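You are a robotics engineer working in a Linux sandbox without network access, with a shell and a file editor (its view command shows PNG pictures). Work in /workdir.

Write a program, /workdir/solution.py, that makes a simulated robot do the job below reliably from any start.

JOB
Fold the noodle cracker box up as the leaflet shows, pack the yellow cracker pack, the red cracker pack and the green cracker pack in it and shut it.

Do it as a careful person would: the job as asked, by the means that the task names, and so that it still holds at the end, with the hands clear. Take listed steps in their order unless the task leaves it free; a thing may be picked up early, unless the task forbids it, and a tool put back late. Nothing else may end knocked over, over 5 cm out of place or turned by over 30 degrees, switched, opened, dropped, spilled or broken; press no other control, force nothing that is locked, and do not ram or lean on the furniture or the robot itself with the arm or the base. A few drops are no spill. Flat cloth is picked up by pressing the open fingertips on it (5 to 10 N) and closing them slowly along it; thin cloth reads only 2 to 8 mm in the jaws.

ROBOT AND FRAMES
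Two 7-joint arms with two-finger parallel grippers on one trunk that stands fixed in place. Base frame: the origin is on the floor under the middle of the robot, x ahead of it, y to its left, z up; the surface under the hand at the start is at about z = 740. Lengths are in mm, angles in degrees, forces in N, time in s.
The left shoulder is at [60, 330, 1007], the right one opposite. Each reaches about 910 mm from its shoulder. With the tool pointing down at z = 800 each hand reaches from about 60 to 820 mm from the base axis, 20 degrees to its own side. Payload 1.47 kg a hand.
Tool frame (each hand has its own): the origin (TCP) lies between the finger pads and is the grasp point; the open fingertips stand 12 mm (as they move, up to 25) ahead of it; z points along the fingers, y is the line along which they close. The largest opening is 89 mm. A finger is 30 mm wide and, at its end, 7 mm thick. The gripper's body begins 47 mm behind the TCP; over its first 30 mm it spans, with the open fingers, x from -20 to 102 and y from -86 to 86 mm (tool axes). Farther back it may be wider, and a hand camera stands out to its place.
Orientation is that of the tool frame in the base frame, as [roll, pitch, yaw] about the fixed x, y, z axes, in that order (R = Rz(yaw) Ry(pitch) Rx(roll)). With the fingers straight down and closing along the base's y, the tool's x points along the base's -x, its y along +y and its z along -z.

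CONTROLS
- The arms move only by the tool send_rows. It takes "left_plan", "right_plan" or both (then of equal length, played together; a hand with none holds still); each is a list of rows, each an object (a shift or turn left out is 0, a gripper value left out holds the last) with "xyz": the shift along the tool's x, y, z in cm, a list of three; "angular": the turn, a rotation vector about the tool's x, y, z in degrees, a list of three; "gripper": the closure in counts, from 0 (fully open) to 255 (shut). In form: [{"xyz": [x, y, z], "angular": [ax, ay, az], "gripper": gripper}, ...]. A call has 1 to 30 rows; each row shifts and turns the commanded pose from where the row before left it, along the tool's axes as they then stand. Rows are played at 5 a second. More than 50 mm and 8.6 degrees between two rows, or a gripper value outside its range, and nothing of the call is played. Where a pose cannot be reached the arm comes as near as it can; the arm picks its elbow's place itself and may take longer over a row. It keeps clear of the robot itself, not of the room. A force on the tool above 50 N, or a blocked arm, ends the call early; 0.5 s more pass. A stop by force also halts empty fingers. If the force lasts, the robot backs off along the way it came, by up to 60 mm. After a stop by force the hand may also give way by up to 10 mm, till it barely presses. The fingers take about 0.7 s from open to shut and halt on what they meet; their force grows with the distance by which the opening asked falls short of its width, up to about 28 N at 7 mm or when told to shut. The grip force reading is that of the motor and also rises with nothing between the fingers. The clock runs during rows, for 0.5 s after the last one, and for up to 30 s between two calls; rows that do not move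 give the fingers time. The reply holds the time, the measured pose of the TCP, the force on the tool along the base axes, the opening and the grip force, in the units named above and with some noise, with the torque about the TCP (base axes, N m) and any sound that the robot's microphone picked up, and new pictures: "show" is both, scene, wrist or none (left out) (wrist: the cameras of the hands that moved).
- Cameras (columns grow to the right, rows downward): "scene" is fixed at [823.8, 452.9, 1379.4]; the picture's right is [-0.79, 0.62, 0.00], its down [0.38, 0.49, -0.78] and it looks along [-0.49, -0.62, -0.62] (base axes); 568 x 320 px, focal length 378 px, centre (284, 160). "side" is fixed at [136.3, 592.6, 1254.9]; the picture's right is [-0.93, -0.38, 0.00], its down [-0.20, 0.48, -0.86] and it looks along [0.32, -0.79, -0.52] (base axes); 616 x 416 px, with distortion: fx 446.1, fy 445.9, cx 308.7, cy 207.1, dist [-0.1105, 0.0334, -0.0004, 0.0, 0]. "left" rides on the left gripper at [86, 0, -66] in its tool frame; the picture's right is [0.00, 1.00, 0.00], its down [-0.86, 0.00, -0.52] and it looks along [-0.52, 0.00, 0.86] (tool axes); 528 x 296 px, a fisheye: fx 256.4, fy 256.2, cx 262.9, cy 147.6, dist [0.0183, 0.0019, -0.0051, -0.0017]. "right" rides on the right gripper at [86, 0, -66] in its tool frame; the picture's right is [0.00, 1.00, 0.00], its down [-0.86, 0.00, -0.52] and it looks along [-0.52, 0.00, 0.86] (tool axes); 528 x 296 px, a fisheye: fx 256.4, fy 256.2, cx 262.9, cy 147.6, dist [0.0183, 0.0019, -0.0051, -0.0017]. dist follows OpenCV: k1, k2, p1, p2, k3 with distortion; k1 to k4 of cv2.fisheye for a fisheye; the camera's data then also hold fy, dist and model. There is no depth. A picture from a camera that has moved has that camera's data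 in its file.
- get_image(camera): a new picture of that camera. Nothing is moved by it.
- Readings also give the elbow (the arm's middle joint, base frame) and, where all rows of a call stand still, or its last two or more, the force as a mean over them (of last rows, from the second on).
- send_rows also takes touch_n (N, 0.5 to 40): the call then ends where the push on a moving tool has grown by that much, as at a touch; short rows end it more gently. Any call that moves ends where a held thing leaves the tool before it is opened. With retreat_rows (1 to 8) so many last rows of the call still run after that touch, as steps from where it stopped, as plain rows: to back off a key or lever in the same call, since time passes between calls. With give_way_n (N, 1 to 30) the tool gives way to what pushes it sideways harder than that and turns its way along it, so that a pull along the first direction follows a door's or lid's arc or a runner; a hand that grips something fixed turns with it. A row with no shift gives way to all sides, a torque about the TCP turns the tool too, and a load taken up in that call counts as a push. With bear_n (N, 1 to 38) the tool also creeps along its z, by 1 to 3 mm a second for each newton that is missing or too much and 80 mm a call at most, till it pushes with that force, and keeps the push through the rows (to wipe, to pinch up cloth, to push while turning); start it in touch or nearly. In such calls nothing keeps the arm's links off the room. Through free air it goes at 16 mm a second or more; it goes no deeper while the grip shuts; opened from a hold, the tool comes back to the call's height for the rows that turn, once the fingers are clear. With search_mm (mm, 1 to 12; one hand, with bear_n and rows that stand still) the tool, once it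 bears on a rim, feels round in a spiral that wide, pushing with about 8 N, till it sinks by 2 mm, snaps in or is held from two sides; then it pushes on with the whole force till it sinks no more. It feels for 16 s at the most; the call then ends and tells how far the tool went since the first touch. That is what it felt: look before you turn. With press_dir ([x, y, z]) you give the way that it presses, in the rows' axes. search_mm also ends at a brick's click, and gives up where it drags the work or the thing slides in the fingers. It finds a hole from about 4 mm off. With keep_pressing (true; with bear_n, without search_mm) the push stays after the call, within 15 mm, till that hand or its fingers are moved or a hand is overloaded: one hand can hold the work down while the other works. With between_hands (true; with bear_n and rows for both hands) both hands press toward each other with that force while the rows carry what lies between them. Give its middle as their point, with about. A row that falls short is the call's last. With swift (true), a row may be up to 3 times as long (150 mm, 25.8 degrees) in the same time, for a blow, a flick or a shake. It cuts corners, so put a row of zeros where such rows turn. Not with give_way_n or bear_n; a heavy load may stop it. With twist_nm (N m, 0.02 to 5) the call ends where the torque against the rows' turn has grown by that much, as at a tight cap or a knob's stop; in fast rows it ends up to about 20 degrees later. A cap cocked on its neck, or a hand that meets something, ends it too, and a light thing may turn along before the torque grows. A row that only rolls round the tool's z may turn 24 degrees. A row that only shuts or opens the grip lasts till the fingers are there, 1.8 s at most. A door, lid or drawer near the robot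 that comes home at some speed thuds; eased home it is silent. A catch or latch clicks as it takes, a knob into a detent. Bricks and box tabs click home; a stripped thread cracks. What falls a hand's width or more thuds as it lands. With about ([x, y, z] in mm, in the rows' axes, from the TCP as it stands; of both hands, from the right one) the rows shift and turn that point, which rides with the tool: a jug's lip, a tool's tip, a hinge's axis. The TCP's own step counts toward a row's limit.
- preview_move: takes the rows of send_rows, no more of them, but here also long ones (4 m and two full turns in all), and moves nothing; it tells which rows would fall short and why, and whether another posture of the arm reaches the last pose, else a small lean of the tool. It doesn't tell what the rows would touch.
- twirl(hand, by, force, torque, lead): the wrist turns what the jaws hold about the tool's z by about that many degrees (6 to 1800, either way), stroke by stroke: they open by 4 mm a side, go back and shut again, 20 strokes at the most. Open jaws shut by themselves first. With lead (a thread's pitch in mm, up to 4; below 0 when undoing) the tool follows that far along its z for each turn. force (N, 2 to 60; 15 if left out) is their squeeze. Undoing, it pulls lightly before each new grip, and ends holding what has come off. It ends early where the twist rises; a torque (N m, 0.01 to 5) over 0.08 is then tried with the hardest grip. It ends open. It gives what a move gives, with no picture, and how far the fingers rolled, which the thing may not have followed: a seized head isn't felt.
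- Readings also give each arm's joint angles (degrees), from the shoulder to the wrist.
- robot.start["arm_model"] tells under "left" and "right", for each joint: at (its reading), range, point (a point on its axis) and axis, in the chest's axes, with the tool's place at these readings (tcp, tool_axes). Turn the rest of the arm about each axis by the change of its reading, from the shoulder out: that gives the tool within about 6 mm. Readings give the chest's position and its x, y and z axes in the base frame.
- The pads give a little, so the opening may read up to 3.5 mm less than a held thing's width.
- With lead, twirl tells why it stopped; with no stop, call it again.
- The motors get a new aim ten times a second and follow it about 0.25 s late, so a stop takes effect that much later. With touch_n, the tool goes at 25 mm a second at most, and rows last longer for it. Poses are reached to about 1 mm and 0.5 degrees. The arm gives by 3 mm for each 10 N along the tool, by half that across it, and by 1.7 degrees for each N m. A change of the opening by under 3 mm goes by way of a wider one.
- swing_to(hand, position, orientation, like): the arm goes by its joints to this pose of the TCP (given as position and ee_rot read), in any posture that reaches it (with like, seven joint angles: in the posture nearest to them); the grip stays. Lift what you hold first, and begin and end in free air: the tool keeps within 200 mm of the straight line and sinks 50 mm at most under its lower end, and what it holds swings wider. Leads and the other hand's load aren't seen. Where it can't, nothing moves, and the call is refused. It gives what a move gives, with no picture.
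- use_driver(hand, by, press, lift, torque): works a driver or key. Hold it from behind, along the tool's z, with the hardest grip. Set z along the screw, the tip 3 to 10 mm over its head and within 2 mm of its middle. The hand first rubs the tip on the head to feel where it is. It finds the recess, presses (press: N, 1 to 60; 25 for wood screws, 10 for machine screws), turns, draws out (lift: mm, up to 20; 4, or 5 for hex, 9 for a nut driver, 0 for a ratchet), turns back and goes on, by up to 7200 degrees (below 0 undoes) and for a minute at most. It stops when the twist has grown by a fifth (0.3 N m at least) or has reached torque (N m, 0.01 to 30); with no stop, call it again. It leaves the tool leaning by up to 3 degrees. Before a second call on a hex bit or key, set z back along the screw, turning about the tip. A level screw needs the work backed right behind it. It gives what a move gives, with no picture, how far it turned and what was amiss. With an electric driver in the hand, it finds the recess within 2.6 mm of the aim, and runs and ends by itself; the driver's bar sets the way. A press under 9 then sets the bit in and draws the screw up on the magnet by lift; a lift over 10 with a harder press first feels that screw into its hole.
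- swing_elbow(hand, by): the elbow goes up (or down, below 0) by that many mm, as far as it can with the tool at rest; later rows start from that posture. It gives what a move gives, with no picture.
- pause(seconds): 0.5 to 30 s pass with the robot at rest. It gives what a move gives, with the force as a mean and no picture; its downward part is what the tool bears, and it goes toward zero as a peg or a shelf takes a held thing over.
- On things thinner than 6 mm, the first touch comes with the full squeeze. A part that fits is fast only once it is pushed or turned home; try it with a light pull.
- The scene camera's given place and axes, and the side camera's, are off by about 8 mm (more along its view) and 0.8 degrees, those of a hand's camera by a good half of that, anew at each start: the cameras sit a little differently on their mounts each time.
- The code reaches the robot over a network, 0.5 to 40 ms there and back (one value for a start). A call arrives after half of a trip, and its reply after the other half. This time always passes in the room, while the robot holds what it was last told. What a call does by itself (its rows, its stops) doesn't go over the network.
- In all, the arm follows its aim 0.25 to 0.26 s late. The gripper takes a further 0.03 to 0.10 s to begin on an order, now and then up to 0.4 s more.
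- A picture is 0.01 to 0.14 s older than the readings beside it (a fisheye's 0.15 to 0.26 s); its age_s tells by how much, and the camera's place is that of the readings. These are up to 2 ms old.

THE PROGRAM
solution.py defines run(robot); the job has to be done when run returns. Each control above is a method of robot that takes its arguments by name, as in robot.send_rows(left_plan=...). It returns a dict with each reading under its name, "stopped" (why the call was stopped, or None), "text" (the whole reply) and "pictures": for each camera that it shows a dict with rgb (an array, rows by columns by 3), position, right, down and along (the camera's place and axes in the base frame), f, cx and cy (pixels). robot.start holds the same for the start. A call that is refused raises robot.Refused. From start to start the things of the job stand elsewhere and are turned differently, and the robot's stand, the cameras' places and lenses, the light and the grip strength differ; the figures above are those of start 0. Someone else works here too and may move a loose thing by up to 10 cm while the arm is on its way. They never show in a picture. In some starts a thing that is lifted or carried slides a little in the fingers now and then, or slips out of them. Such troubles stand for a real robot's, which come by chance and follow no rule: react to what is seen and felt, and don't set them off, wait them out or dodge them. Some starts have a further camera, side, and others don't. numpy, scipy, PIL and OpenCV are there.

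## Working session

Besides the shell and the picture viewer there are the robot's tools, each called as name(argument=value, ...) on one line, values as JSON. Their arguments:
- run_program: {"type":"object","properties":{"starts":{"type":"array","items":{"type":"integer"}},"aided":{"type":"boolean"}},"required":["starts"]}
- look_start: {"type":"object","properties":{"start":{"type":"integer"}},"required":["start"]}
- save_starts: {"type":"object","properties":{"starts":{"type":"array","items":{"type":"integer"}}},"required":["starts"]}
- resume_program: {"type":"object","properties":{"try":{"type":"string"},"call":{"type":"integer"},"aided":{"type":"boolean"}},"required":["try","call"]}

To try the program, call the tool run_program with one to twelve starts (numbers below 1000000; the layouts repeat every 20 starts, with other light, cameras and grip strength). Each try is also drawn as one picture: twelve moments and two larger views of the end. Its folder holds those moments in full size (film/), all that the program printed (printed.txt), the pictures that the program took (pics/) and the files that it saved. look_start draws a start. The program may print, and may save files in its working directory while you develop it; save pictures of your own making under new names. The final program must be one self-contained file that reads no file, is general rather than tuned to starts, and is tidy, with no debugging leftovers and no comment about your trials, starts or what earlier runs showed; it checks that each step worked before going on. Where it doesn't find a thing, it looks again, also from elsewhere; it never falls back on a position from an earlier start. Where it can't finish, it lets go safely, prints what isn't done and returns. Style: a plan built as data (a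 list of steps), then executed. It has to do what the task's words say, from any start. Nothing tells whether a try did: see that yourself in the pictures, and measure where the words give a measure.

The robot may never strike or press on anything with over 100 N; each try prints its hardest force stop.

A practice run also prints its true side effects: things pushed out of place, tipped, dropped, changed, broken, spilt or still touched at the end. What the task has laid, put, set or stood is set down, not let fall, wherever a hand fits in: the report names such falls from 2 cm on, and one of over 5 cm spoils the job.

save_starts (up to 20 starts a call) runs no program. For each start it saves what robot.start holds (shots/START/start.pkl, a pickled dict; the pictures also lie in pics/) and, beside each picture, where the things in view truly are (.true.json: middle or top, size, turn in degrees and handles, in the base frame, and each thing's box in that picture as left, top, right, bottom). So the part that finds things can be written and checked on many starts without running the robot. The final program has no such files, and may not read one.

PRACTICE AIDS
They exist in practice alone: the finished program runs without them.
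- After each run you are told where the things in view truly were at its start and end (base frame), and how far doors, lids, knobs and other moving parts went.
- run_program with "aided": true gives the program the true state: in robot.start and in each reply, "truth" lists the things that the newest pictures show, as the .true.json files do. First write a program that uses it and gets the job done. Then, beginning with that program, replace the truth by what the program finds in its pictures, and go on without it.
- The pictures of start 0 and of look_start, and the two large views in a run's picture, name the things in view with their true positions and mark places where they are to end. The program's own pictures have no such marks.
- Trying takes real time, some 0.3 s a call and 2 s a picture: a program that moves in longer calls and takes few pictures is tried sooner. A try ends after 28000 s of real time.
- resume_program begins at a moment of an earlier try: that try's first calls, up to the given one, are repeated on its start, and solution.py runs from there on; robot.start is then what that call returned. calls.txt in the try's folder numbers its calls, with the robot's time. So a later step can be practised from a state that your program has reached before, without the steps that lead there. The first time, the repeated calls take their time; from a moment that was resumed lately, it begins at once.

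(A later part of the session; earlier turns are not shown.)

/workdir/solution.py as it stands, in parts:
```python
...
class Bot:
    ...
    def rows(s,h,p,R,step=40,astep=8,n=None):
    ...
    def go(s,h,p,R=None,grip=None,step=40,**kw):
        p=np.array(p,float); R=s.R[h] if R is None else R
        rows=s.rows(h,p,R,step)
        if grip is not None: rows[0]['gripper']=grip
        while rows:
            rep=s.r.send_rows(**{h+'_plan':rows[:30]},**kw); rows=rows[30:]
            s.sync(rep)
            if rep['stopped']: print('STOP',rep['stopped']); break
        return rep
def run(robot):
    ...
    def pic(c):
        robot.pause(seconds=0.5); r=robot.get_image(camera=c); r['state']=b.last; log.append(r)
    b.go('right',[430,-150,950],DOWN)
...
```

run_program(starts=[2], aided=true)

```text
start 2: the program ran to its end; ended at 60 s after 53 calls; force stops 0; side effects: none; picture: runs/003_start2/film.png
truly, at the start (base frame, mm): noodle cracker box middle [431.0, -72.0, 741.0], turned -174.0 degrees; yellow cracker pack middle [332.0, 180.0, 750.0], turned -6.0 degrees; noodle cracker box inside top [431.0, -73.0, 743.0], turned -174.0 degrees; red cracker pack middle [356.0, 298.0, 750.0], turned -158.0 degrees; green cracker pack middle [537.0, 257.0, 750.0], turned 62.0 degrees; noodle cracker box back wall middle [443.0, -182.0, 741.0], turned to -0.0 degrees (shut 90.0, open 0.0); noodle cracker box left side middle [556.0, -58.0, 741.0], turned to 0.0 degrees (shut 90.0, open 0.0); noodle cracker box left back ear middle [567.0, -168.0, 741.0], turned to 0.0 degrees (shut 90.0, open 0.0); noodle cracker box right side middle [306.0, -85.0, 741.0], turned to 0.0 degrees (shut 90.0, open 0.0); noodle cracker box right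 back ear middle [318.0, -195.0, 741.0], turned to 0.0 degrees (shut 90.0, open 0.0); noodle cracker box front wall middle [419.0, 38.0, 741.0], turned to -0.0 degrees (shut 90.0, open 0.0); bamboo slat middle [405.0, 392.0, 756.0], turned 0.0 degrees; noodle cracker box lid middle [454.0, -287.0, 741.0], turned to 0.0 degrees (shut 90.0, open 0.0); bamboo slat middle [405.0, 446.0, 756.0], turned 0.0 degrees; noodle cracker box wall top middle [416.0, 66.0, 741.0], turned to -0.0 degrees (shut 90.0, open 0.0); box leaflet middle [712.0, -77.0, 873.0], turned -93.0 degrees
truly, at the end (base frame, mm): noodle cracker box middle [432.0, -76.0, 741.0], turned -174.0 degrees; yellow cracker pack middle [332.0, 180.0, 750.0], turned -6.0 degrees; noodle cracker box inside top [433.0, -77.0, 743.0], turned -174.0 degrees; red cracker pack middle [356.0, 298.0, 750.0], turned -158.0 degrees; green cracker pack middle [537.0, 257.0, 750.0], turned 62.0 degrees; noodle cracker box back wall middle [444.0, -186.0, 742.0], turned to 0.0 degrees (shut 90.0, open 0.0); noodle cracker box front wall middle [420.0, 34.0, 742.0], turned to 0.0 degrees (shut 90.0, open 0.0); noodle cracker box right side middle [307.0, -89.0, 742.0], turned to 0.0 degrees (shut 90.0, open 0.0); noodle cracker box left side middle [557.0, -62.0, 742.0], turned to 0.0 degrees (shut 90.0, open 0.0); noodle cracker box wall top middle [417.0, 62.0, 742.0], turned to -0.0 degrees (shut 90.0, open 0.0); noodle cracker box right back ear middle [320.0, -199.0, 742.0], turned to 0.0 degrees (shut 90.0, open 0.0); noodle cracker box left back ear middle [569.0, -172.0, 742.0], turned to 0.0 degrees (shut 90.0, open 0.0); noodle cracker box right front ear middle [295.0, 22.0, 742.0], turned to -0.0 degrees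 (shut 90.0, open 0.0); noodle cracker box inner wall middle [414.0, 88.0, 742.0], turned to -0.0 degrees (shut 90.0, open 0.0); noodle cracker box left front ear middle [545.0, 50.0, 742.0], turned to -0.0 degrees (shut 90.0, open 0.0); noodle cracker box lid middle [456.0, -291.0, 742.0], turned to -0.0 degrees (shut 90.0, open 0.0)
truly, parts that move: noodle cracker box back wall turns from 90 (shut) to 0 (open) degrees: -0 at the start, -0 to -0 on the way, 0 at the end; noodle cracker box left side turns from 90 (shut) to 0 (open) degrees: 0 at the start, 0 to 0 on the way, 0 at the end; noodle cracker box left back ear turns from 90 (shut) to 0 (open) degrees: 0 at the start, 0 to 0 on the way, 0 at the end; noodle cracker box right side turns from 90 (shut) to 0 (open) degrees: 0 at the start, 0 to 0 on the way, 0 at the end; noodle cracker box right back ear turns from 90 (shut) to 0 (open) degrees: 0 at the start, 0 to 0 on the way, 0 at the end; noodle cracker box front wall turns from 90 (shut) to 0 (open) degrees: -0 at the start, -0 to -0 on the way, 0 at the end; noodle cracker box lid turns from 90 (shut) to 0 (open) degrees: 0 at the start, 0 to 0 on the way, -0 at the end; noodle cracker box wall top turns from 90 (shut) to 0 (open) degrees: -0 at the start, -0 to -0 on the way, -0 at the end
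: 0, 'foot_top_z': [740.0, 760.0]}, {'name': 'green cracker pack', 'centre': [537.0, 257.0, 750.0], 'size': [125.0, 52.0, 20.0], 'yaw': 62.0, 'tilt': 0, 'foot_top_z': [740.0, 760.0]}, {'name': 'noodle cracker box back wall', 'centre': [444.0, -186.0, 742.0], 'moves': 'turns', 'axis': [-0.99, -0.11, 0.0], 'pivot': [442.0, -162.0, 741.0], 'now': 0.0, 'shut_open': [90.0, 0.0]}, {'name': 'noodle cracker box front wall', 'centre': [420.0, 34.0, 742.0], 'moves': 'turns', 'axis': [0.99, 0.11, 0.0], 'pivot': [423.0, 10.0, 741.0], 'now': 0.0, 'shut_open': [90.0, 0.0]}, {'name': 'noodle cracker box right side', 'centre': [307.0, -89.0, 742.0], 'moves': 'turns', 'axis': [-0.11, 0.99, 0.0], 'pivot': [332.0, -87.0, 741.0], 'now': 0.0, 'shut_open': [90.0, 0.0]}, {'name': 'noodle cracker box left side', 'centre': [557.0, -62.0, 742.0], 'moves': 'turns', 'axis': [0.11, -0.99, 0.0], 'pivot': [533.0, -65.0, 741.0], 'now': 0.0, 'shut_open': [90.0, 0.0]}, {'name': 'noodle cracker box wall top', 'centre': [417.0, 62.0, 742.0], 'moves': 'turns', 'axis': [0.99, 0.11, 0.0], 'pivot': [418.0, 58.0, 742.0], 'now': -0.0, 'shut_open': [90.0, 0.0]}, {'name': 'noodle cracker box right back ear', 'centre': [320.0, -199.0, 742.0], 'handles': [[326.0, -219.0, 742.0]], 'moves': 'turns', 'axis': [-0.99, -0.11, 0.0], 'pivot': [316.0, -172.0, 742.0], 'now': 0.0, 'shut_open': [90.0, 0.0]}, {'name': 'noodle cracker box left back ear', 'centre': [569.0, -172.0, 742.0], 'handles': [[562.0, -193.0, 742.0]], 'moves': 'turns', 'axis': [-0.99, -0.11, 0.0], 'pivot': [567.0, -145.0, 742.0], 'now': 0.0, 'shut_open': [90.0, 0.0]}, {'name': 'noodle cracker box right front ear', 'centre': [295.0, 22.0, 742.0], 'handles': [[297.0, 46.0, 742.0]], 'moves': 'turns', 'axis': [0.99, 0.11, 0.0], 'pivot': [298.0, -7.0, 742.0], 'now':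 -0.0, 'shut_open': [90.0, 0.0]}, {'name': 'noodle cracker box inner wall', 'centre': [414.0, 88.0, 742.0], 'handles': [[413.0, 104.0, 742.0]], 'moves': 'turns', 'axis': [0.99, 0.11, 0.0], 'pivot': [417.0, 65.0, 742.0], 'now': -0.0, 'shut_open': [90.0, 0.0]}, {'name': 'noodle cracker box left front ear', 'centre': [545.0, 50.0, 742.0], 'handles': [[533.0, 71.0, 742.0]], 'moves': 'turns', 'axis': [0.99, 0.11, 0.0], 'pivot': [549.0, 21.0, 742.0], 'now': -0.0, 'shut_open': [90.0, 0.0]}, {'name': 'noodle cracker box lid', 'centre': [456.0, -291.0, 742.0], 'moves': 'turns', 'axis': [-0.99, -0.11, 0.0], 'pivot': [447.0, -209.0, 742.0], 'now': -0.0, 'shut_open': [90.0, 0.0]}], 'pictures': {}}
```

```bash
cd /workdir; d=$(ls -d runs/* | tail -1); head -c 2500 $d/printed.txt; python3 -c "
import pickle,cv2,numpy as np
log=pickle.load(open('$d/log.pkl','rb'))
ims=[cv2.resize(r['pictures']['left']['rgb'][::-1,::-1],None,fx=1.8,fy=1.8,interpolation=cv2.INTER_CUBIC) for r in log[:4]]
cv2.imwrite('pics/v.png',np.vstack([np.hstack(ims[:2]),np.hstack(ims[2:])])[...,::-1])"
```

```text
30 21.5 [429.1, -150.7, 950.1] [-179.9, 0.0, 89.7] [0.4, -0.9, 0.6] 78.8 0.1 None
60 22.4 [429.1, -150.7, 950.1] [-179.9, 0.0, 89.7] [0.1, -0.5, -0.2] 67.7 0.1 None
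100 23.3 [429.1, -150.7, 950.1] [-179.9, 0.0, 89.7] [-0.9, 0.9, 0.6] 53.6 0.0 None
150 24.3 [429.1, -150.7, 950.1] [-179.9, 0.0, 89.7] [-0.6, -0.9, 0.9] 36.9 0.2 None
200 25.2 [429.1, -150.7, 950.1] [-179.9, 0.0, 89.7] [0.1, -0.6, -0.5] 18.9 0.1 None
230 26.1 [429.1, -150.7, 950.1] [-179.9, 0.0, 89.7] [0.0, 0.0, -0.7] 9.5 0.0 None
245 27.0 [429.1, -150.7, 950.1] [-179.9, 0.0, 89.7] [-0.3, -0.3, 0.9] 3.0 0.1 None
255 28.2 [429.1, -150.7, 950.1] [-179.9, 0.0, 89.7] [-0.6, -0.5, -0.8] 0.0 20.0 None
zero 31.9 [432.0, -71.6, 800.9] [179.9, 0.2, -179.8] [-0.7, -0.1, 0.3] 0.0 19.9 None
zero 32.6 [431.9, -71.7, 800.9] [179.9, 0.2, -179.8] [-0.9, -0.3, 1.3] 0.0 20.0 None
zero 33.4 [431.9, -71.7, 800.9] [179.9, 0.2, -179.8] [-0.2, -0.3, -0.5] 0.0 20.3 None
1mm 34.1 [430.2, -71.7, 800.8] [179.9, 0.2, -179.8] [0.0, 0.4, 0.2] 0.0 20.1 None
1mm 34.8 [429.6, -72.9, 801.0] [179.9, 0.2, -179.8] [0.8, -0.9, 0.4] 0.0 20.4 None
1mm 35.5 [429.0, -72.0, 800.8] [179.9, 0.2, -179.8] [-0.2, -0.1, -0.4] 0.0 20.3 None
touch 38.7 [428.6, -72.7, 767.6] [179.9, 0.1, -179.8] [-0.7, 0.1, 0.9] 0.0 18.9 stopped in row 13 (right hand): the force on the tool changed by as much as was asked; the commanded pose now lies on the row's line, as far along as the tool got
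zero 39.8 [428.6, -72.7, 767.6] [179.9, 0.2, -179.8] [-0.3, -0.4, -0.4] 0.0 18.7 None
zero 40.9 [428.6, -72.7, 767.6] [179.9, 0.2, -179.8] [-0.1, -0.3, 0.4] 0.0 19.4 None
down1 42.0 [428.7, -72.7, 767.5] [179.9, 0.1, -179.8] [-0.5, 0.2, 2.5] 0.0 19.0 None
down1 43.1 [428.7, -72.7, 767.4] [179.9, 0.1, -179.8] [-1.4, -1.2, 3.6] 0.0 18.8 None
down1 44.2 [428.7, -72.7, 767.4] [-180.0, 0.1, -179.8] [-2.2, -2.2, 7.2] 0.0 19.3 None
down1 45.3 [428.7, -72.6, 767.3] [-180.0, 0.1, -179.8] [-2.6, -2.7, 9.9] 0.0 18.8 None
zero 46.4 [428.8, -72.6, 767.3] [-180.0, 0.1, -179.8] [-2.8, -2.2, 8.4] 0.0 18.6 None
zero 47.5 [428.8, -72.6, 767.3] [-180.0, 0.1, -179.8] [-2.9, -2.3, 10.5] 0.0 19.0 None
zero 48.7 [428.8, -72.6, 767.3] [-180.0, 0.1, -179.8] [-2.8, -2.9, 10.0] 0.0 19.0 None
side 49.8 [428.8, -72.7, 767.4] [179.7, 0.2, -179.7] [-2.9, 1.8, 8.6] 0.0 18.6 None
side 50.9 [429.4, -74.9, 767.0] [179.6, 0.3, -179.6] [-2.4, 2.2, 10.0] 0.0 19.0 None
side 52.0 [429.6, -78.6, 767.1] [179.6, 0.3, -179.7] [-0.8, 2.1, 7.3] 0.0 19.3 None
side 53.1 [429.7, -80.2, 767.0] [179.5, 0.4, -179.6] [-0
```

View /workdir/pics/v.png

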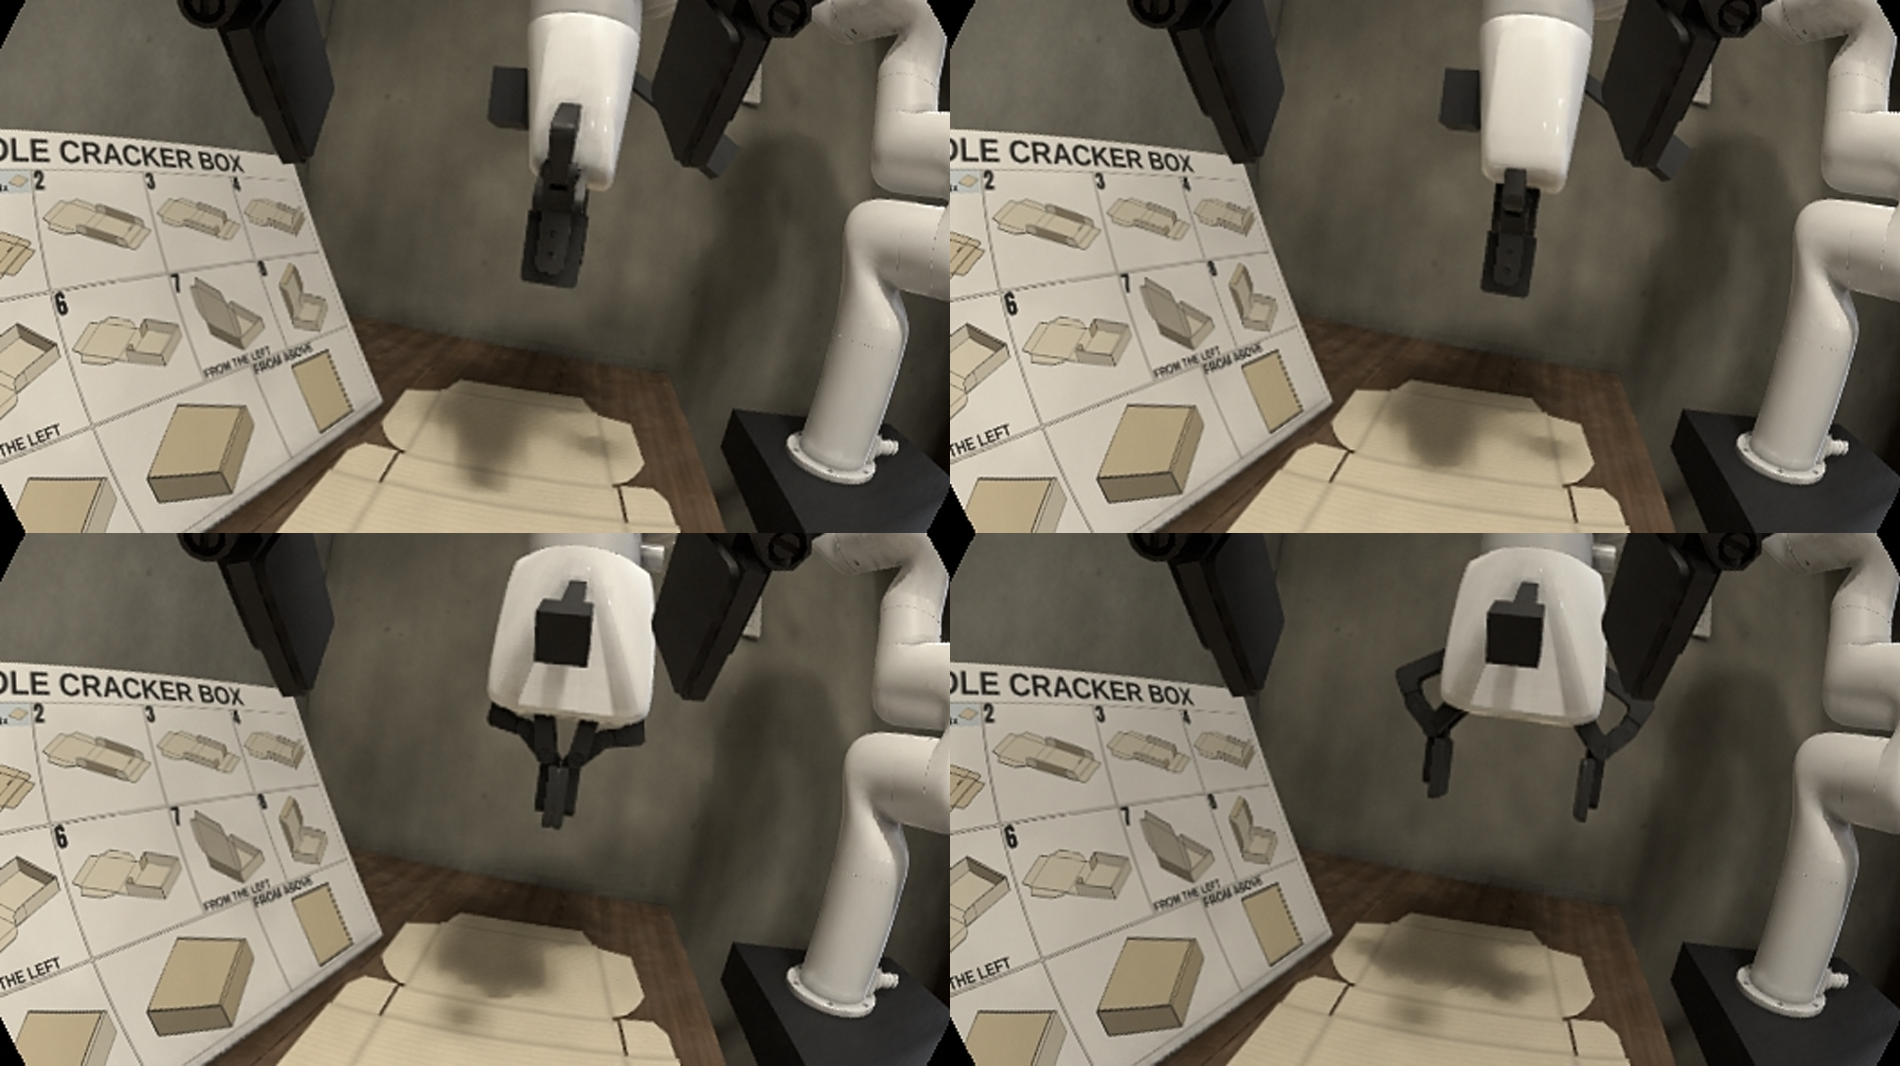

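```bash
cd /workdir; tail -c +2500 runs/003_start2/printed.txt | head -c 2200; echo; python3 -c "
import pickle
log=pickle.load(open('runs/003_start2/log.pkl','rb'))
print(log[3]['state']['text']); print(log[3]['state'].keys())"
```

```text
0.2, 2.8, 8.9] 0.0 18.5 None
[{'name': 'noodle cracker box', 'centre': [432.0, -75.0, 741.0], 'size': [203.0, 173.0, 3.0], 'yaw': -174.0, 'tilt': 0, 'foot_top_z': [740.0, 743.0]}]
up 56.4 [428.6, -84.1, 793.2] [179.9, 0.2, -179.7] [-0.2, 0.1, 0.2] 89.0 0.0 None
touch 59.8 [429.0, -84.8, 755.5] [179.9, 0.2, -179.7] [-0.2, 1.0, 1.0] 89.0 0.4 stopped in row 14 (right hand): the force on the tool changed by as much as was asked; the commanded pose now lies on the row's line, as far along as the tool got
up 60.5 [428.6, -85.2, 785.2] [179.9, 0.2, -179.7] [-0.1, 0.1, -0.7] 88.6 0.2 None
{'stopped': None, 'text': 'right hand would fall short: row 1 (row 1: the arm is stretched; short by 285.0 mm and 0.0 degrees; no clear posture reaches the last pose from here)', 'right hand would fall short': 'row 1 (row 1: the arm is stretched; short by 285.0 mm and 0.0 degrees; no clear posture reaches the last pose from here)', 'truth': [{'name': 'noodle cracker box', 'centre': [432.0, -76.0, 741.0], 'size': [203.0, 173.0, 3.0], 'yaw': -174.0, 'tilt': 0, 'foot_top_z': [740.0, 743.0]}, {'name': 'yellow cracker pack', 'centre': [332.0, 180.0, 750.0], 'size': [125.0, 52.0, 20.0], 'yaw': -6.0, 'tilt': 0, 'foot_top_z': [740.0, 760.0]}, {'name': 'noodle cracker box inside', 'top': [433.0, -77.0, 743.0], 'size': [176.0, 136.0], 'yaw': -174.0}, {'name': 'red cracker pack', 'centre': [356.0, 298.0, 750.0], 'size': [125.0, 52.0, 20.0], 'yaw': -158.0, 'tilt': 0, 'foot_top_z': [740.0, 760.0]}, {'name': 'green cracker pack', 'centre': [537.0, 257.0, 750.0], 'size':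 [125.0, 52.0, 20.0], 'yaw': 62.0, 'tilt': 0, 'foot_top_z': [740.0, 760.0]}, {'name': 'noodle cracker box back wall', 'centre': [444.0, -186.0, 742.0], 'moves': 'turns', 'axis': [-0.99, -0.11, 0.0], 'pivot': [442.0, -162.0, 741.0], 'now': 0.0, 'shut_open': [90.0, 0.0]}, {'name': 'noodle cracker box front wall', 'centre': [420.0, 34.0, 742.0], 'moves': 'turns', 'axis': [0.99, 0.11, 0.0], 'pivot': [423.0, 10.0, 741.0], 'now': 0.0, 'shut_open': [90.0, 0.0]}, {'name': 'noodle cracker box right side', 'centre': [307.0, -89.0, 742.0], 'moves': 'turns', 'axis': [-0.11, 0.99, 0.0], 'pivot': [332.0, -87.0, 741.0], 'now': 0.0, 'shut_open': [90.
clock: 16.9
left_position: [436.5, 48.1, 1009.5]
left_ee_rot: [-169.6, 49.9, 112.5]
left_wrist_force: [-1.2, -0.3, -0.8]
left_mean force: [0.44, 0.19, 0.08]
left_torque: [0.0, 0.0, 0.04]
left_grip_width: 88.7
left_grip_force: 0.0
left_joint angles: [124.2, -115.7, -62.9, 137.9, -85.1, 76.1, -175.4]
left_elbow: [254.1, 534.0, 900.6]
right_position: [429.1, -150.7, 950.2]
right_ee_rot: [-179.9, 0.0, 89.7]
right_wrist_force: [-0.8, -0.3, 0.2]
right_mean force: [0.32, -0.19, 0.15]
right_torque: [-0.02, -0.03, 0.0]
right_grip_width: 88.7
right_grip_force: 0.1
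right_joint angles: [23.1, -10.1, 2.7, 130.7, 0.6, 59.5, -64.3]
right_elbow: [60.7, -325.0, 1304.2]
chest position: [0.0, -0.1, 1006.9]
chest axes: [[1.0, 0.0, 0.0], [0.0, 1.0, 0.0], [0.0, 0.0, 1.0]]
dict_keys(['stopped', 'text', 'clock', 'left_position', 'left_ee_rot', 'left_wrist_force', 'left_mean force', 'left_torque', 'left_grip_width', 'left_grip_force', 'left_joint angles', 'left_elbow', 'right_position', 'right_ee_rot', 'right_wrist_force', 'right_mean force', 'right_torque', 'right_grip_width', 'right_grip_force', 'right_joint angles', 'right_elbow', 'chest position', 'chest axes', 'truth', 'pictures'])
```

```bash
cd /workdir; cat > dev/base.py <<'EOF'
import numpy as np, cv2, json, pickle, os
from scipy.spatial.transform import Rotation as Rot
np.set_printoptions(suppress=True, precision=1, linewidth=200)
HANDS=('left','right')
def V(*a): return np.array(a,float)
def unit(v): v=np.asarray(v,float); return v/np.linalg.norm(v)
def Rrpy(r): return Rot.from_euler('xyz', r, degrees=True).as_matrix()
def rpy(R): return [float(v) for v in Rot.from_matrix(R).as_euler('xyz', degrees=True)]
def rot(axis, deg): return Rot.from_rotvec(unit(axis)*np.radians(deg)).as_matrix()
def RZ(d): return rot([0,0,1],d)
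def rv(R): return Rot.from_matrix(R).as_rotvec()
def Rv(v): return Rot.from_rotvec(v).as_matrix()
def sin(d): return np.sin(np.radians(d))
def cos(d): return np.cos(np.radians(d))
FLIP=np.diag([1.,-1,-1])   # fingers down, camera toward +x
def ori(cam, lean=(0,0)):
    """camera azimuth; lean = direction*degrees in which the hand's body leans"""
    return Rv(np.radians([-lean[1],lean[0],0]))@RZ(cam)@FLIP
def split(R):
    u=-R[:,2]; h=np.hypot(u[0],u[1]); a=np.degrees(np.arctan2(h,u[2]))
    lean=u[:2]/max(h,1e-9)*a
    x=Rv(np.radians([-lean[1],lean[0],0])).T@R[:,0]
    return np.degrees(np.arctan2(x[1],x[0])),lean
def tipz(w): return 24.6-54.4+np.sqrt(55**2-(w/2-8.5)**2)
def counts(w): return int(np.clip(round((88.7-w)/0.348),0,255))
LOG=open('log.txt','a')
def say(*a): print(*a,file=LOG,flush=True)
SH={'left':V(60,330),'right':V(60,-330)}
NAMES=['right side','left side','right front ear','left front ear','front wall','wall top','inner wall','right back ear','left back ear','back wall','lid','right lid wing','left lid wing','lid flap']
SHORT=['RS','LS','RFE','LFE','FW','WT','IW','RBE','LBE','BW','LID','RW','LW','FL']
class Bot:
    def __init__(s, robot):
        s.r=robot; s.n=0; s.truth={}; s.pics=[]; s.hist=[]
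        s.o=V(0,0,740); s.B=np.eye(3); s.w={}
        s.take(robot.start)
        s.cp={h:s.p[h].copy() for h in HANDS}; s.cR={h:s.R[h].copy() for h in HANDS}
        s.cw={h:s.w[h] for h in HANDS}
    def take(s, rep):
        for t in rep.get('truth',[]): s.truth[t['name'].replace('noodle cracker ','').replace('box ','')]=t
        s.fresh={t['name'].replace('noodle cracker ','').replace('box ','') for t in rep.get('truth',[])}
        if 'left_position' not in rep: return
        s.last=rep
        s.p={h:V(*rep[h+'_position']) for h in HANDS}
        s.R={h:Rrpy(rep[h+'_ee_rot']) for h in HANDS}
        s.w={h:rep[h+'_grip_width'] for h in HANDS}
        s.F={h:V(*rep.get(h+'_mean force',rep[h+'_wrist_force'])) for h in HANDS}
    def frame(s,x,y,a): s.o=V(x,y,740); s.B=RZ(a)
    def true_frame(s):
        t=s.truth['box']; s.frame(t['centre'][0],t['centre'][1],(t['yaw']%360)-180)
    def tip(s,h): return s.B.T@(s.p[h]+s.R[h][:,2]*tipz(s.w[h])-s.o)
    def ctip(s,h): return s.B.T@(s.cp[h]+s.cR[h][:,2]*tipz(s.cw[h])-s.o)
    def ang(s,n): return s.truth.get(n,{}).get('now')
    def show(s,tag,hands=HANDS):
        t=s.truth.get('box'); line=f"{s.n:3d} {tag:10s}"
        for h in hands: line+=f" {h[0].upper()}{s.tip(h)} F{s.B.T@s.F[h]} w{s.w[h]:.0f}"
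        if t: line+=f" box{s.B.T@(V(*t['centre'])-s.o)}{(t['yaw']%360)-180-np.degrees(rv(s.B)[2]):.0f}/{t['tilt']}"
        line+=' '+' '.join(f"{k}{'=' if n in s.fresh else '?'}{s.ang(n):.0f}" for n,k in zip(NAMES,SHORT) if s.ang(n))
        if s.last.get('stopped'): line+=' STOP:'+s.last['stopped'][:60]
        for k in s.last:
            if 'short' in k or 'sound' in k or 'heard' in k: line+=f' {k}:{s.last[k]}'
        say(line)
    def call(s,name,**kw):
        rep=getattr(s.r,name)(**kw); s.n+=1; s.take(rep); s.hist.append({k:v for k,v in rep.items() if k!='pictures'}); return rep
    def pic(s,cam):
        rep=s.call('get_image',camera=cam); p=rep['pictures'][cam]; s.pics.append(dict(p,n=s.n,cam=cam,truth=rep.get('truth'))); return p
    def wait(s,t=0.5): return s.call('pause',seconds=t)
    def world(s,way):
        """way: tip (box frame), R (box frame), width"""
        t,R,w=way; R=s.B@R
        return s.o+s.B@V(*t)-R[:,2]*tipz(w),R,w
    def cur(s,h): return (s.ctip(h),s.B.T@s.cR[h],s.cw[h])
    def azim(s,h,p,R):
        c,lean=split(R); d=(p-R[:,2]*247)[:2]-SH[h]; d=np.degrees(np.arctan2(d[1],d[0]))
        return (c-d+180)%360-180+d,lean
    def dense(s,h,ways,step,astep):
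        out=[]; p0,R0,w0=s.cp[h],s.cR[h],s.cw[h]
        for way in ways:
            p1,R1,w1=s.world(way)
            big=np.linalg.norm(rv(R0.T@R1))>0.9
            c0,l0=s.azim(h,p0,R0); c1,l1=s.azim(h,p1,R1)
            if not big: c1=c0+(c1-c0+180)%360-180
            a=abs(c1-c0)+np.linalg.norm(l1-l0) if big else np.degrees(np.linalg.norm(rv(R0.T@R1)))*1.05
            n=max(1,int(np.ceil(max(np.linalg.norm(p1-p0)/step,a/astep)-1e-6)))
            t0=p0+R0[:,2]*tipz(w0); t1=p1+R1[:,2]*tipz(w1)
            seg=[]
            for i in range(1,n+1):
                u=i/n; R=ori(c0+(c1-c0)*u,l0+(l1-l0)*u); w=w0+(w1-w0)*u
                seg.append((t0+(t1-t0)*u-R[:,2]*tipz(w),R,w))
            out.append(seg); p0,R0,w0=p1,R1,w1
        return out
    def go(s,tag='',left=None,right=None,step=40,astep=8,settle=0,**kw):
        plans={h:w for h,w in (('left',left),('right',right)) if w is not None}
        poses={h:sum(s.dense(h,w,step,astep),[]) for h,w in plans.items()}
        n=max(len(p) for p in poses.values())+settle
        for h in poses: poses[h]+=[poses[h][-1]]*(n-len(poses[h]))
        for k in range(0,n,30):
            args={}
            for h in poses:
                p0,R0,w0=s.cp[h],s.cR[h],s.cw[h]; rows=[]
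                for p,R,w in poses[h][k:k+30]:
                    row={'xyz':[float(v) for v in R0.T@(p-p0)/10],'angular':[float(v) for v in np.degrees(rv(R0.T@R))]}
                    if abs(w-w0)>1e-6: row['gripper']=counts(w) if w>0 else 255
                    rows.append(row); p0,R0,w0=p,R,w
                args[h+'_plan']=rows
            rep=s.call('send_rows',**args,**kw)
            for h in poses:
                s.cp[h],s.cR[h],s.cw[h]=poses[h][k:k+30][-1]
                if rep['stopped']: s.cp[h],s.cR[h]=s.p[h].copy(),s.R[h].copy()
            if rep['stopped']: break
        if tag: s.show(tag,tuple(poses))
        return rep
    def save(s): pickle.dump({'pics':s.pics,'hist':s.hist},open('log.pkl','wb'))
def run(robot):
    b=Bot(robot)
    try: main(b)
    finally: b.save()
EOF
cat > dev/e3.py <<'EOF'
def main(b):
    b.true_frame()
    L=ori(90); R=ori(-90)
    b.go('up',left=[((0,250,300),L,0)],right=[((-150,-60,300),ori(0),0)])
    b.go('look',right=[((100,-70,330),ori(0),0)]); b.pic('right'); say(b.fresh)
    b.go('over',right=[((-160,-20,60),R,0)])
    b.go('over',left=[((20,40,20),L,0)])
    b.go('hold',left=[((20,40,0),L,0)],touch_n=3)
    b.go('hold',left=[((20,40,-3),L,0)],settle=3)
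    say(b.last['text'])
    b.go('table',right=[((-162,-20,10),R,0)])
    b.go('table',right=[((-162,-20,-3),R,0)],touch_n=3)
    z=b.tip('right')[2]+0.7
    b.go('table',right=[((-162,-20,z),R,0)],settle=3)
    b.go('edge',right=[((-150,-20,z),R,0)],touch_n=2,step=1)
    x=b.tip('right')[0]
    for a in (0,3,6,10,15,20,25,30):
        b.go(f'arc{a}',right=[((x+1.0+48.3*(1-cos(a)),-20,z+48.3*sin(a)),R,0)],step=2,settle=3)
    b.pic('left'); b.pic('scene')
    b.go('back',right=[((-165,-20,30),R,0)],settle=3)
EOF
cat dev/base.py dev/e3.py > solution.py
```

```text
(no output)
```

run_program(starts=[2], aided=true)

```text
start 2: the program ran to its end; ended at 34 s after 22 calls; force stops 0; side effects: none; picture: runs/004_start2/film.png
truly, at the start (base frame, mm): noodle cracker box middle [431.0, -72.0, 741.0], turned -174.0 degrees; yellow cracker pack middle [332.0, 180.0, 750.0], turned -6.0 degrees; noodle cracker box inside top [431.0, -73.0, 743.0], turned -174.0 degrees; red cracker pack middle [356.0, 298.0, 750.0], turned -158.0 degrees; green cracker pack middle [537.0, 257.0, 750.0], turned 62.0 degrees; noodle cracker box back wall middle [443.0, -182.0, 741.0], turned to -0.0 degrees (shut 90.0, open 0.0); noodle cracker box left side middle [556.0, -58.0, 741.0], turned to 0.0 degrees (shut 90.0, open 0.0); noodle cracker box left back ear middle [567.0, -168.0, 741.0], turned to 0.0 degrees (shut 90.0, open 0.0); noodle cracker box right side middle [306.0, -85.0, 741.0], turned to 0.0 degrees (shut 90.0, open 0.0); noodle cracker box right back ear middle [318.0, -195.0, 741.0], turned to 0.0 degrees (shut 90.0, open 0.0); noodle cracker box front wall middle [419.0, 38.0, 741.0], turned to -0.0 degrees (shut 90.0, open 0.0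); bamboo slat middle [405.0, 392.0, 756.0], turned 0.0 degrees; noodle cracker box lid middle [454.0, -287.0, 741.0], turned to 0.0 degrees (shut 90.0, open 0.0); bamboo slat middle [405.0, 446.0, 756.0], turned 0.0 degrees; noodle cracker box wall top middle [416.0, 66.0, 741.0], turned to -0.0 degrees (shut 90.0, open 0.0); box leaflet middle [712.0, -77.0, 873.0], turned -93.0 degrees
truly, at the end (base frame, mm): noodle cracker box middle [434.0, -72.0, 742.0], turned -174.0 degrees; yellow cracker pack middle [332.0, 180.0, 750.0], turned -6.0 degrees; noodle cracker box inside top [434.0, -74.0, 743.0], turned -174.0 degrees; red cracker pack middle [356.0, 298.0, 750.0], turned -158.0 degrees; green cracker pack middle [537.0, 257.0, 750.0], turned 62.0 degrees; noodle cracker box right side middle [309.0, -85.0, 742.0], turned to -0.1 degrees (shut 90.0, open 0.0); noodle cracker box right back ear middle [321.0, -195.0, 742.0], turned to 0.1 degrees (shut 90.0, open 0.0); noodle cracker box right front ear middle [297.0, 27.0, 742.0], turned to 0.1 degrees (shut 90.0, open 0.0); noodle cracker box wall top middle [419.0, 65.0, 742.0], turned to -0.0 degrees (shut 90.0, open 0.0); noodle cracker box inner wall middle [416.0, 92.0, 742.0], turned to -0.0 degrees (shut 90.0, open 0.0); noodle cracker box front wall middle [422.0, 38.0, 742.0], turned to 0.0 degrees (shut 90.0, open 0.0); noodle cracker box back wall middle [446.0, -182.0, 742.0], turned to -0.0 degrees (shut 90.0, open 0.0); noodle cracker box left front ear middle [547.0, 53.0, 742.0], turned to 0.0 degrees (shut 90.0, open 0.0); noodle cracker box right lid wing middle [342.0, -302.0, 742.0], turned to -0.0 degrees (shut 90.0, open 0.0); noodle cracker box left side middle [559.0, -59.0, 742.0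], turned to 0.0 degrees (shut 90.0, open 0.0); noodle cracker box lid middle [457.0, -287.0, 742.0], turned to 0.0 degrees (shut 90.0, open 0.0)
truly, parts that move: noodle cracker box back wall turns from 90 (shut) to 0 (open) degrees: -0 at the start, -0 to -0 on the way, -0 at the end; noodle cracker box left side turns from 90 (shut) to 0 (open) degrees: 0 at the start, 0 to 0 on the way, 0 at the end; noodle cracker box left back ear turns from 90 (shut) to 0 (open) degrees: 0 at the start, 0 to 0 on the way, 0 at the end; noodle cracker box right side turns from 90 (shut) to 0 (open) degrees: 0 at the start, -0.1 to 0 on the way, -0.1 at the end; noodle cracker box right back ear turns from 90 (shut) to 0 (open) degrees: 0 at the start, 0 to 0.1 on the way, 0.1 at the end; noodle cracker box front wall turns from 90 (shut) to 0 (open) degrees: -0 at the start, -0 to -0 on the way, 0 at the end; noodle cracker box lid turns from 90 (shut) to 0 (open) degrees: 0 at the start, 0 to 0 on the way, 0 at the end; noodle cracker box wall top turns from 90 (shut) to 0 (open) degrees: -0 at the start, -0 to -0 on the way, -0 at the end
```

```bash
cd /workdir; d=$(ls -d runs/* | tail -1); cat $d/log.txt
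```

```text
  1 up         L[ -0.7 250.5 299.7] F[-0.9 -0.4  0.4] w0 R[-149.8  -60.3  300.1] F[-0.5 -0.6  0.4] w0 box[0. 0. 1.]-0/0 
  2 look       R[ 98.8 -69.4 331.6] F[-0.   0.8  0.1] w0 box[0. 0. 1.]-0/0 
{'leaflet', 'inner wall', 'front wall', 'yellow cracker pack', 'left back ear', 'back wall', 'inside', 'bamboo slat', 'green cracker pack', 'left side', 'left front ear', 'red cracker pack', 'left lid wing', 'right front ear', 'box', 'wall top'}
  4 over       R[-160.1  -21.4   60.2] F[-0.8 -0.4 -1.1] w0 box[0. 0. 1.]-0/0 
  5 over       L[ 10.7 137.6 151.9] F[ 0.7 -0.9  0. ] w0 box[0. 0. 1.]-0/0 
  6 hold       L[ 10.7 139.1 144.1] F[0.  0.  0.6] w0 box[0. 0. 1.]-0/0 
  7 hold       L[ 10.6 138.7 141.4] F[ 0.4 -0.  -0.2] w0 box[0. 0. 1.]-0/0 
clock: 13.5
left_position: [427.1, 67.0, 905.9]
left_ee_rot: [-179.9, -0.1, 96.3]
left_wrist_force: [-0.3, -0.2, -1.0]
left_mean force: [0.38, -0.01, -0.22]
left_torque: [0.01, 0.03, 0.01]
left_grip_width: 0.0
left_grip_force: 18.5
left_joint angles: [153.2, -105.2, -58.4, 119.0, -88.8, 124.8, -175.5]
left_elbow: [339.9, 421.5, 956.3]
right_position: [274.3, -109.9, 825.0]
right_ee_rot: [-179.9, 0.1, -84.2]
right_wrist_force: [-0.1, 0.2, 0.0]
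right_mean force: [0.0, 0.12, 0.0]
right_torque: [-0.06, 0.02, 0.0]
right_grip_width: 0.0
right_grip_force: 20.6
right_joint angles: [8.9, -20.9, 40.2, 159.8, 21.8, 38.3, 114.0]
right_elbow: [-14.1, -308.9, 1296.0]
left joints allow a turn about the tool's z of: [0.0, -350.0]
chest position: [0.0, -0.1, 1006.9]
chest axes: [[1.0, 0.0, 0.0], [0.0, 1.0, 0.0], [0.0, 0.0, 1.0]]
  8 table      R[-161.5  -19.5   10.3] F[ 0.7 -0.1  0. ] w0 box[0. 0. 1.]-0/0 
  9 table      R[-161.   -19.4   -0.3] F[ 0.1 -0.8  0.6] w0 box[0. 0. 1.]-0/0  STOP:stopped in row 1 (right hand): the force on the tool changed
 10 table      R[-161.8  -20.3   -0.3] F[0.1 0.3 0.3] w0 box[0. 0. 1.]-0/0 
 11 edge       R[-152.8  -20.2    1.1] F[-0.2  0.4  2.4] w0 box[ 2.  -0.2  2. ]-0/0 RS=-0 RFE=0 RBE=0 STOP:stopped in row 11 (right hand): the force on the tool change
 12 arc0       R[-151.8  -20.7    0.9] F[-1.3  0.9  3.3] w0 box[ 3.  -0.3  2. ]-0/0 RS=-0 RFE=0 RBE=0
 13 arc3       R[-152.5  -19.9    3.2] F[ 0.  -0.  -0.1] w0 box[ 3.  -0.3  2. ]-0/0 RS=-0 RFE=0 RBE=0
 14 arc6       R[-152.   -20.8    5.8] F[-0.1 -0.  -0. ] w0 box[ 3.  -0.3  2. ]-0/0 RS=-0 RFE=0 RBE=0
 15 arc10      R[-151.7  -21.2    8.6] F[-0.1 -0.3 -0.1] w0 box[ 3.  -0.3  2. ]-0/0 RS=-0 RFE=0 RBE=0
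 16 arc15      R[-150.9  -20.7   12.5] F[ 0.1  0.1 -0.3] w0 box[ 3.  -0.3  2. ]-0/0 RS=-0 RFE=0 RBE=0
 17 arc20      R[-149.3  -20.    16.5] F[-0.4  0.1 -0.1] w0 box[ 3.  -0.3  2. ]-0/0 RS=-0 RFE=0 RBE=0
 18 arc25      R[-148.8  -19.5   20.6] F[-0.3 -0.3 -0. ] w0 box[ 3.  -0.3  2. ]-0/0 RS=-0 RFE=0 RBE=0
 19 arc30      R[-146.2  -20.2   24.3] F[-0.2  0.  -0. ] w0 box[ 3.  -0.3  2. ]-0/0 RS=-0 RFE=0 RBE=0
 22 back       R[-165.2  -20.2   30.2] F[-0.   0.2  0.2] w0 box[ 3.  -0.3  2. ]-0/0 RS=-0 RFE=0 RBE=0
```

```bash
cd /workdir; python3 -c "
import pickle,numpy as np
for s in range(0,20,2):
    st=pickle.load(open(f'shots/{s}/start.pkl','rb'))
    print(s,st['left_position'],st['left_ee_rot'],st['left_joint angles'],st['right_position'],st['right_joint angles'],st['chest position'],list(st['pictures']))
print([s for s in range(20) if 'side' not in pickle.load(open(f'shots/{s}/start.pkl','rb'))['pictures']])
h=pickle.load(open('runs/004_start2/log.pkl','rb'))['hist']
print(h[4]['text'])
"
```

```text
0 [372.2, 121.2, 1072.0] [180.0, 0.0, -180.0] [60.9, -21.9, -22.1, 119.6, -8.2, 81.0, -138.4] [426.5, -180.0, 1071.0] [83.1, -27.1, -48.1, 115.7, -20.0, 83.5, -139.4] [-0.0, -0.0, 1006.9] ['scene', 'right', 'left', 'side']
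2 [472.3, 354.3, 1035.5] [-180.0, 0.0, -179.9] [70.4, -30.7, -59.5, 117.7, -26.6, 80.1, -160.3] [447.3, -118.6, 982.4] [31.8, -5.9, -3.1, 121.0, -0.4, 65.0, -151.1] [0.0, -0.1, 1006.9] ['scene', 'right', 'left', 'side']
4 [441.4, 300.6, 991.8] [-180.0, 0.0, 180.0] [71.9, -35.5, -55.7, 129.2, -29.8, 74.9, -149.6] [375.8, -109.9, 1079.4] [61.8, -19.9, -22.1, 116.8, -7.4, 81.8, -138.1] [-0.1, 0.2, 1007.1] ['scene', 'right', 'left', 'side']
6 [428.4, 266.9, 1039.1] [180.0, 0.0, -180.0] [31.3, -21.6, -18.2, 125.4, -6.8, 75.4, -163.9] [449.2, -111.4, 1034.5] [34.4, -6.4, -4.8, 112.8, -0.6, 73.6, -150.2] [0.1, 0.1, 1007.1] ['scene', 'right', 'left', 'side']
8 [495.5, 348.4, 1034.9] [180.0, 0.0, 180.0] [-75.0, -21.2, 62.8, 114.1, 19.3, 76.8, 161.5] [442.4, -135.8, 1025.6] [62.2, -11.5, -32.3, 117.5, -6.4, 72.3, -147.7] [0.2, -0.1, 1007.1] ['scene', 'right', 'left', 'side']
10 [444.3, 129.8, 1010.7] [180.0, 0.0, -180.0] [49.3, -8.9, -20.4, 118.8, -3.3, 69.6, -149.7] [503.9, -271.8, 974.4] [-84.2, 30.4, 103.4, 118.9, -31.2, 71.7, -148.0] [0.2, -0.0, 1007.1] ['scene', 'right', 'left', 'side']
12 [436.7, 264.7, 1002.2] [-180.0, 0.0, -180.0] [73.9, -33.1, -52.7, 128.1, -26.7, 75.1, -146.5] [433.1, -162.8, 1043.4] [66.0, -17.5, -36.4, 118.4, -10.6, 76.0, -146.6] [0.0, -0.1, 1006.9] ['scene', 'right', 'left', 'side']
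14 [457.4, 275.1, 974.1] [-179.9, 0.1, -179.9] [87.7, -41.3, -65.2, 127.2, -38.1, 76.3, -140.3] [436.3, -154.0, 1062.1] [65.5, -15.6, -35.3, 114.3, -9.1, 78.7, -146.9] [-0.0, 0.1, 1007.1] ['scene', 'right', 'left', 'side']
16 [426.3, 180.0, 1065.3] [180.0, 0.0, -180.0] [39.0, -16.8, -14.3, 117.4, -4.2, 78.9, -153.9] [575.8, -316.1, 992.2] [113.5, -43.7, -88.2, 100.2, -44.0, 83.8, -148.1] [-0.1, 0.1, 1007.1] ['scene', 'right', 'left', 'side']
18 [390.4, 30.8, 1082.5] [180.0, 0.0, 180.0] [34.0, -6.5, 7.6, 105.0, 0.9, 81.4, -138.6] [465.8, -398.4, 1010.9] [-66.4, -20.7, 49.8, 122.4, 16.5, 72.0, 156.4] [0.2, 0.0, 1006.9] ['scene', 'right', 'left', 'side']
[]
clock: 11.4
left_position: [427.3, 65.9, 916.4]
left_ee_rot: [-179.9, -0.1, 95.9]
left_wrist_force: [0.8, -0.8, 0.0]
left_torque: [0.0, 0.0, 0.01]
left_grip_width: 0.0
left_grip_force: 17.9
left_joint angles: [155.4, -106.1, -55.7, 117.9, -89.3, 127.5, -175.5]
left_elbow: [344.5, 411.4, 950.7]
left hand out of reach, approached as far as the arm can: row 5 (row 5: joint 7 at its end (1 is at the shoulder); short by 7.0 mm and 0.0 degrees)
right_position: [274.3, -110.0, 825.0]
right_ee_rot: [-179.9, 0.1, -84.2]
right_wrist_force: [-0.7, 0.6, 0.0]
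right_torque: [-0.04, -0.01, 0.02]
right_grip_width: 0.0
right_grip_force: 20.0
right_joint angles: [8.9, -20.9, 40.2, 159.8, 21.8, 38.3, 114.0]
right_elbow: [-14.1, -308.9, 1296.0]
left joints allow a turn about the tool's z of: [0.0, -350.0]
chest position: [0.0, -0.1, 1006.9]
chest axes: [[1.0, -0.0001, 0.0], [0.0001, 1.0, 0.0], [0.0, 0.0, 1.0]]
```

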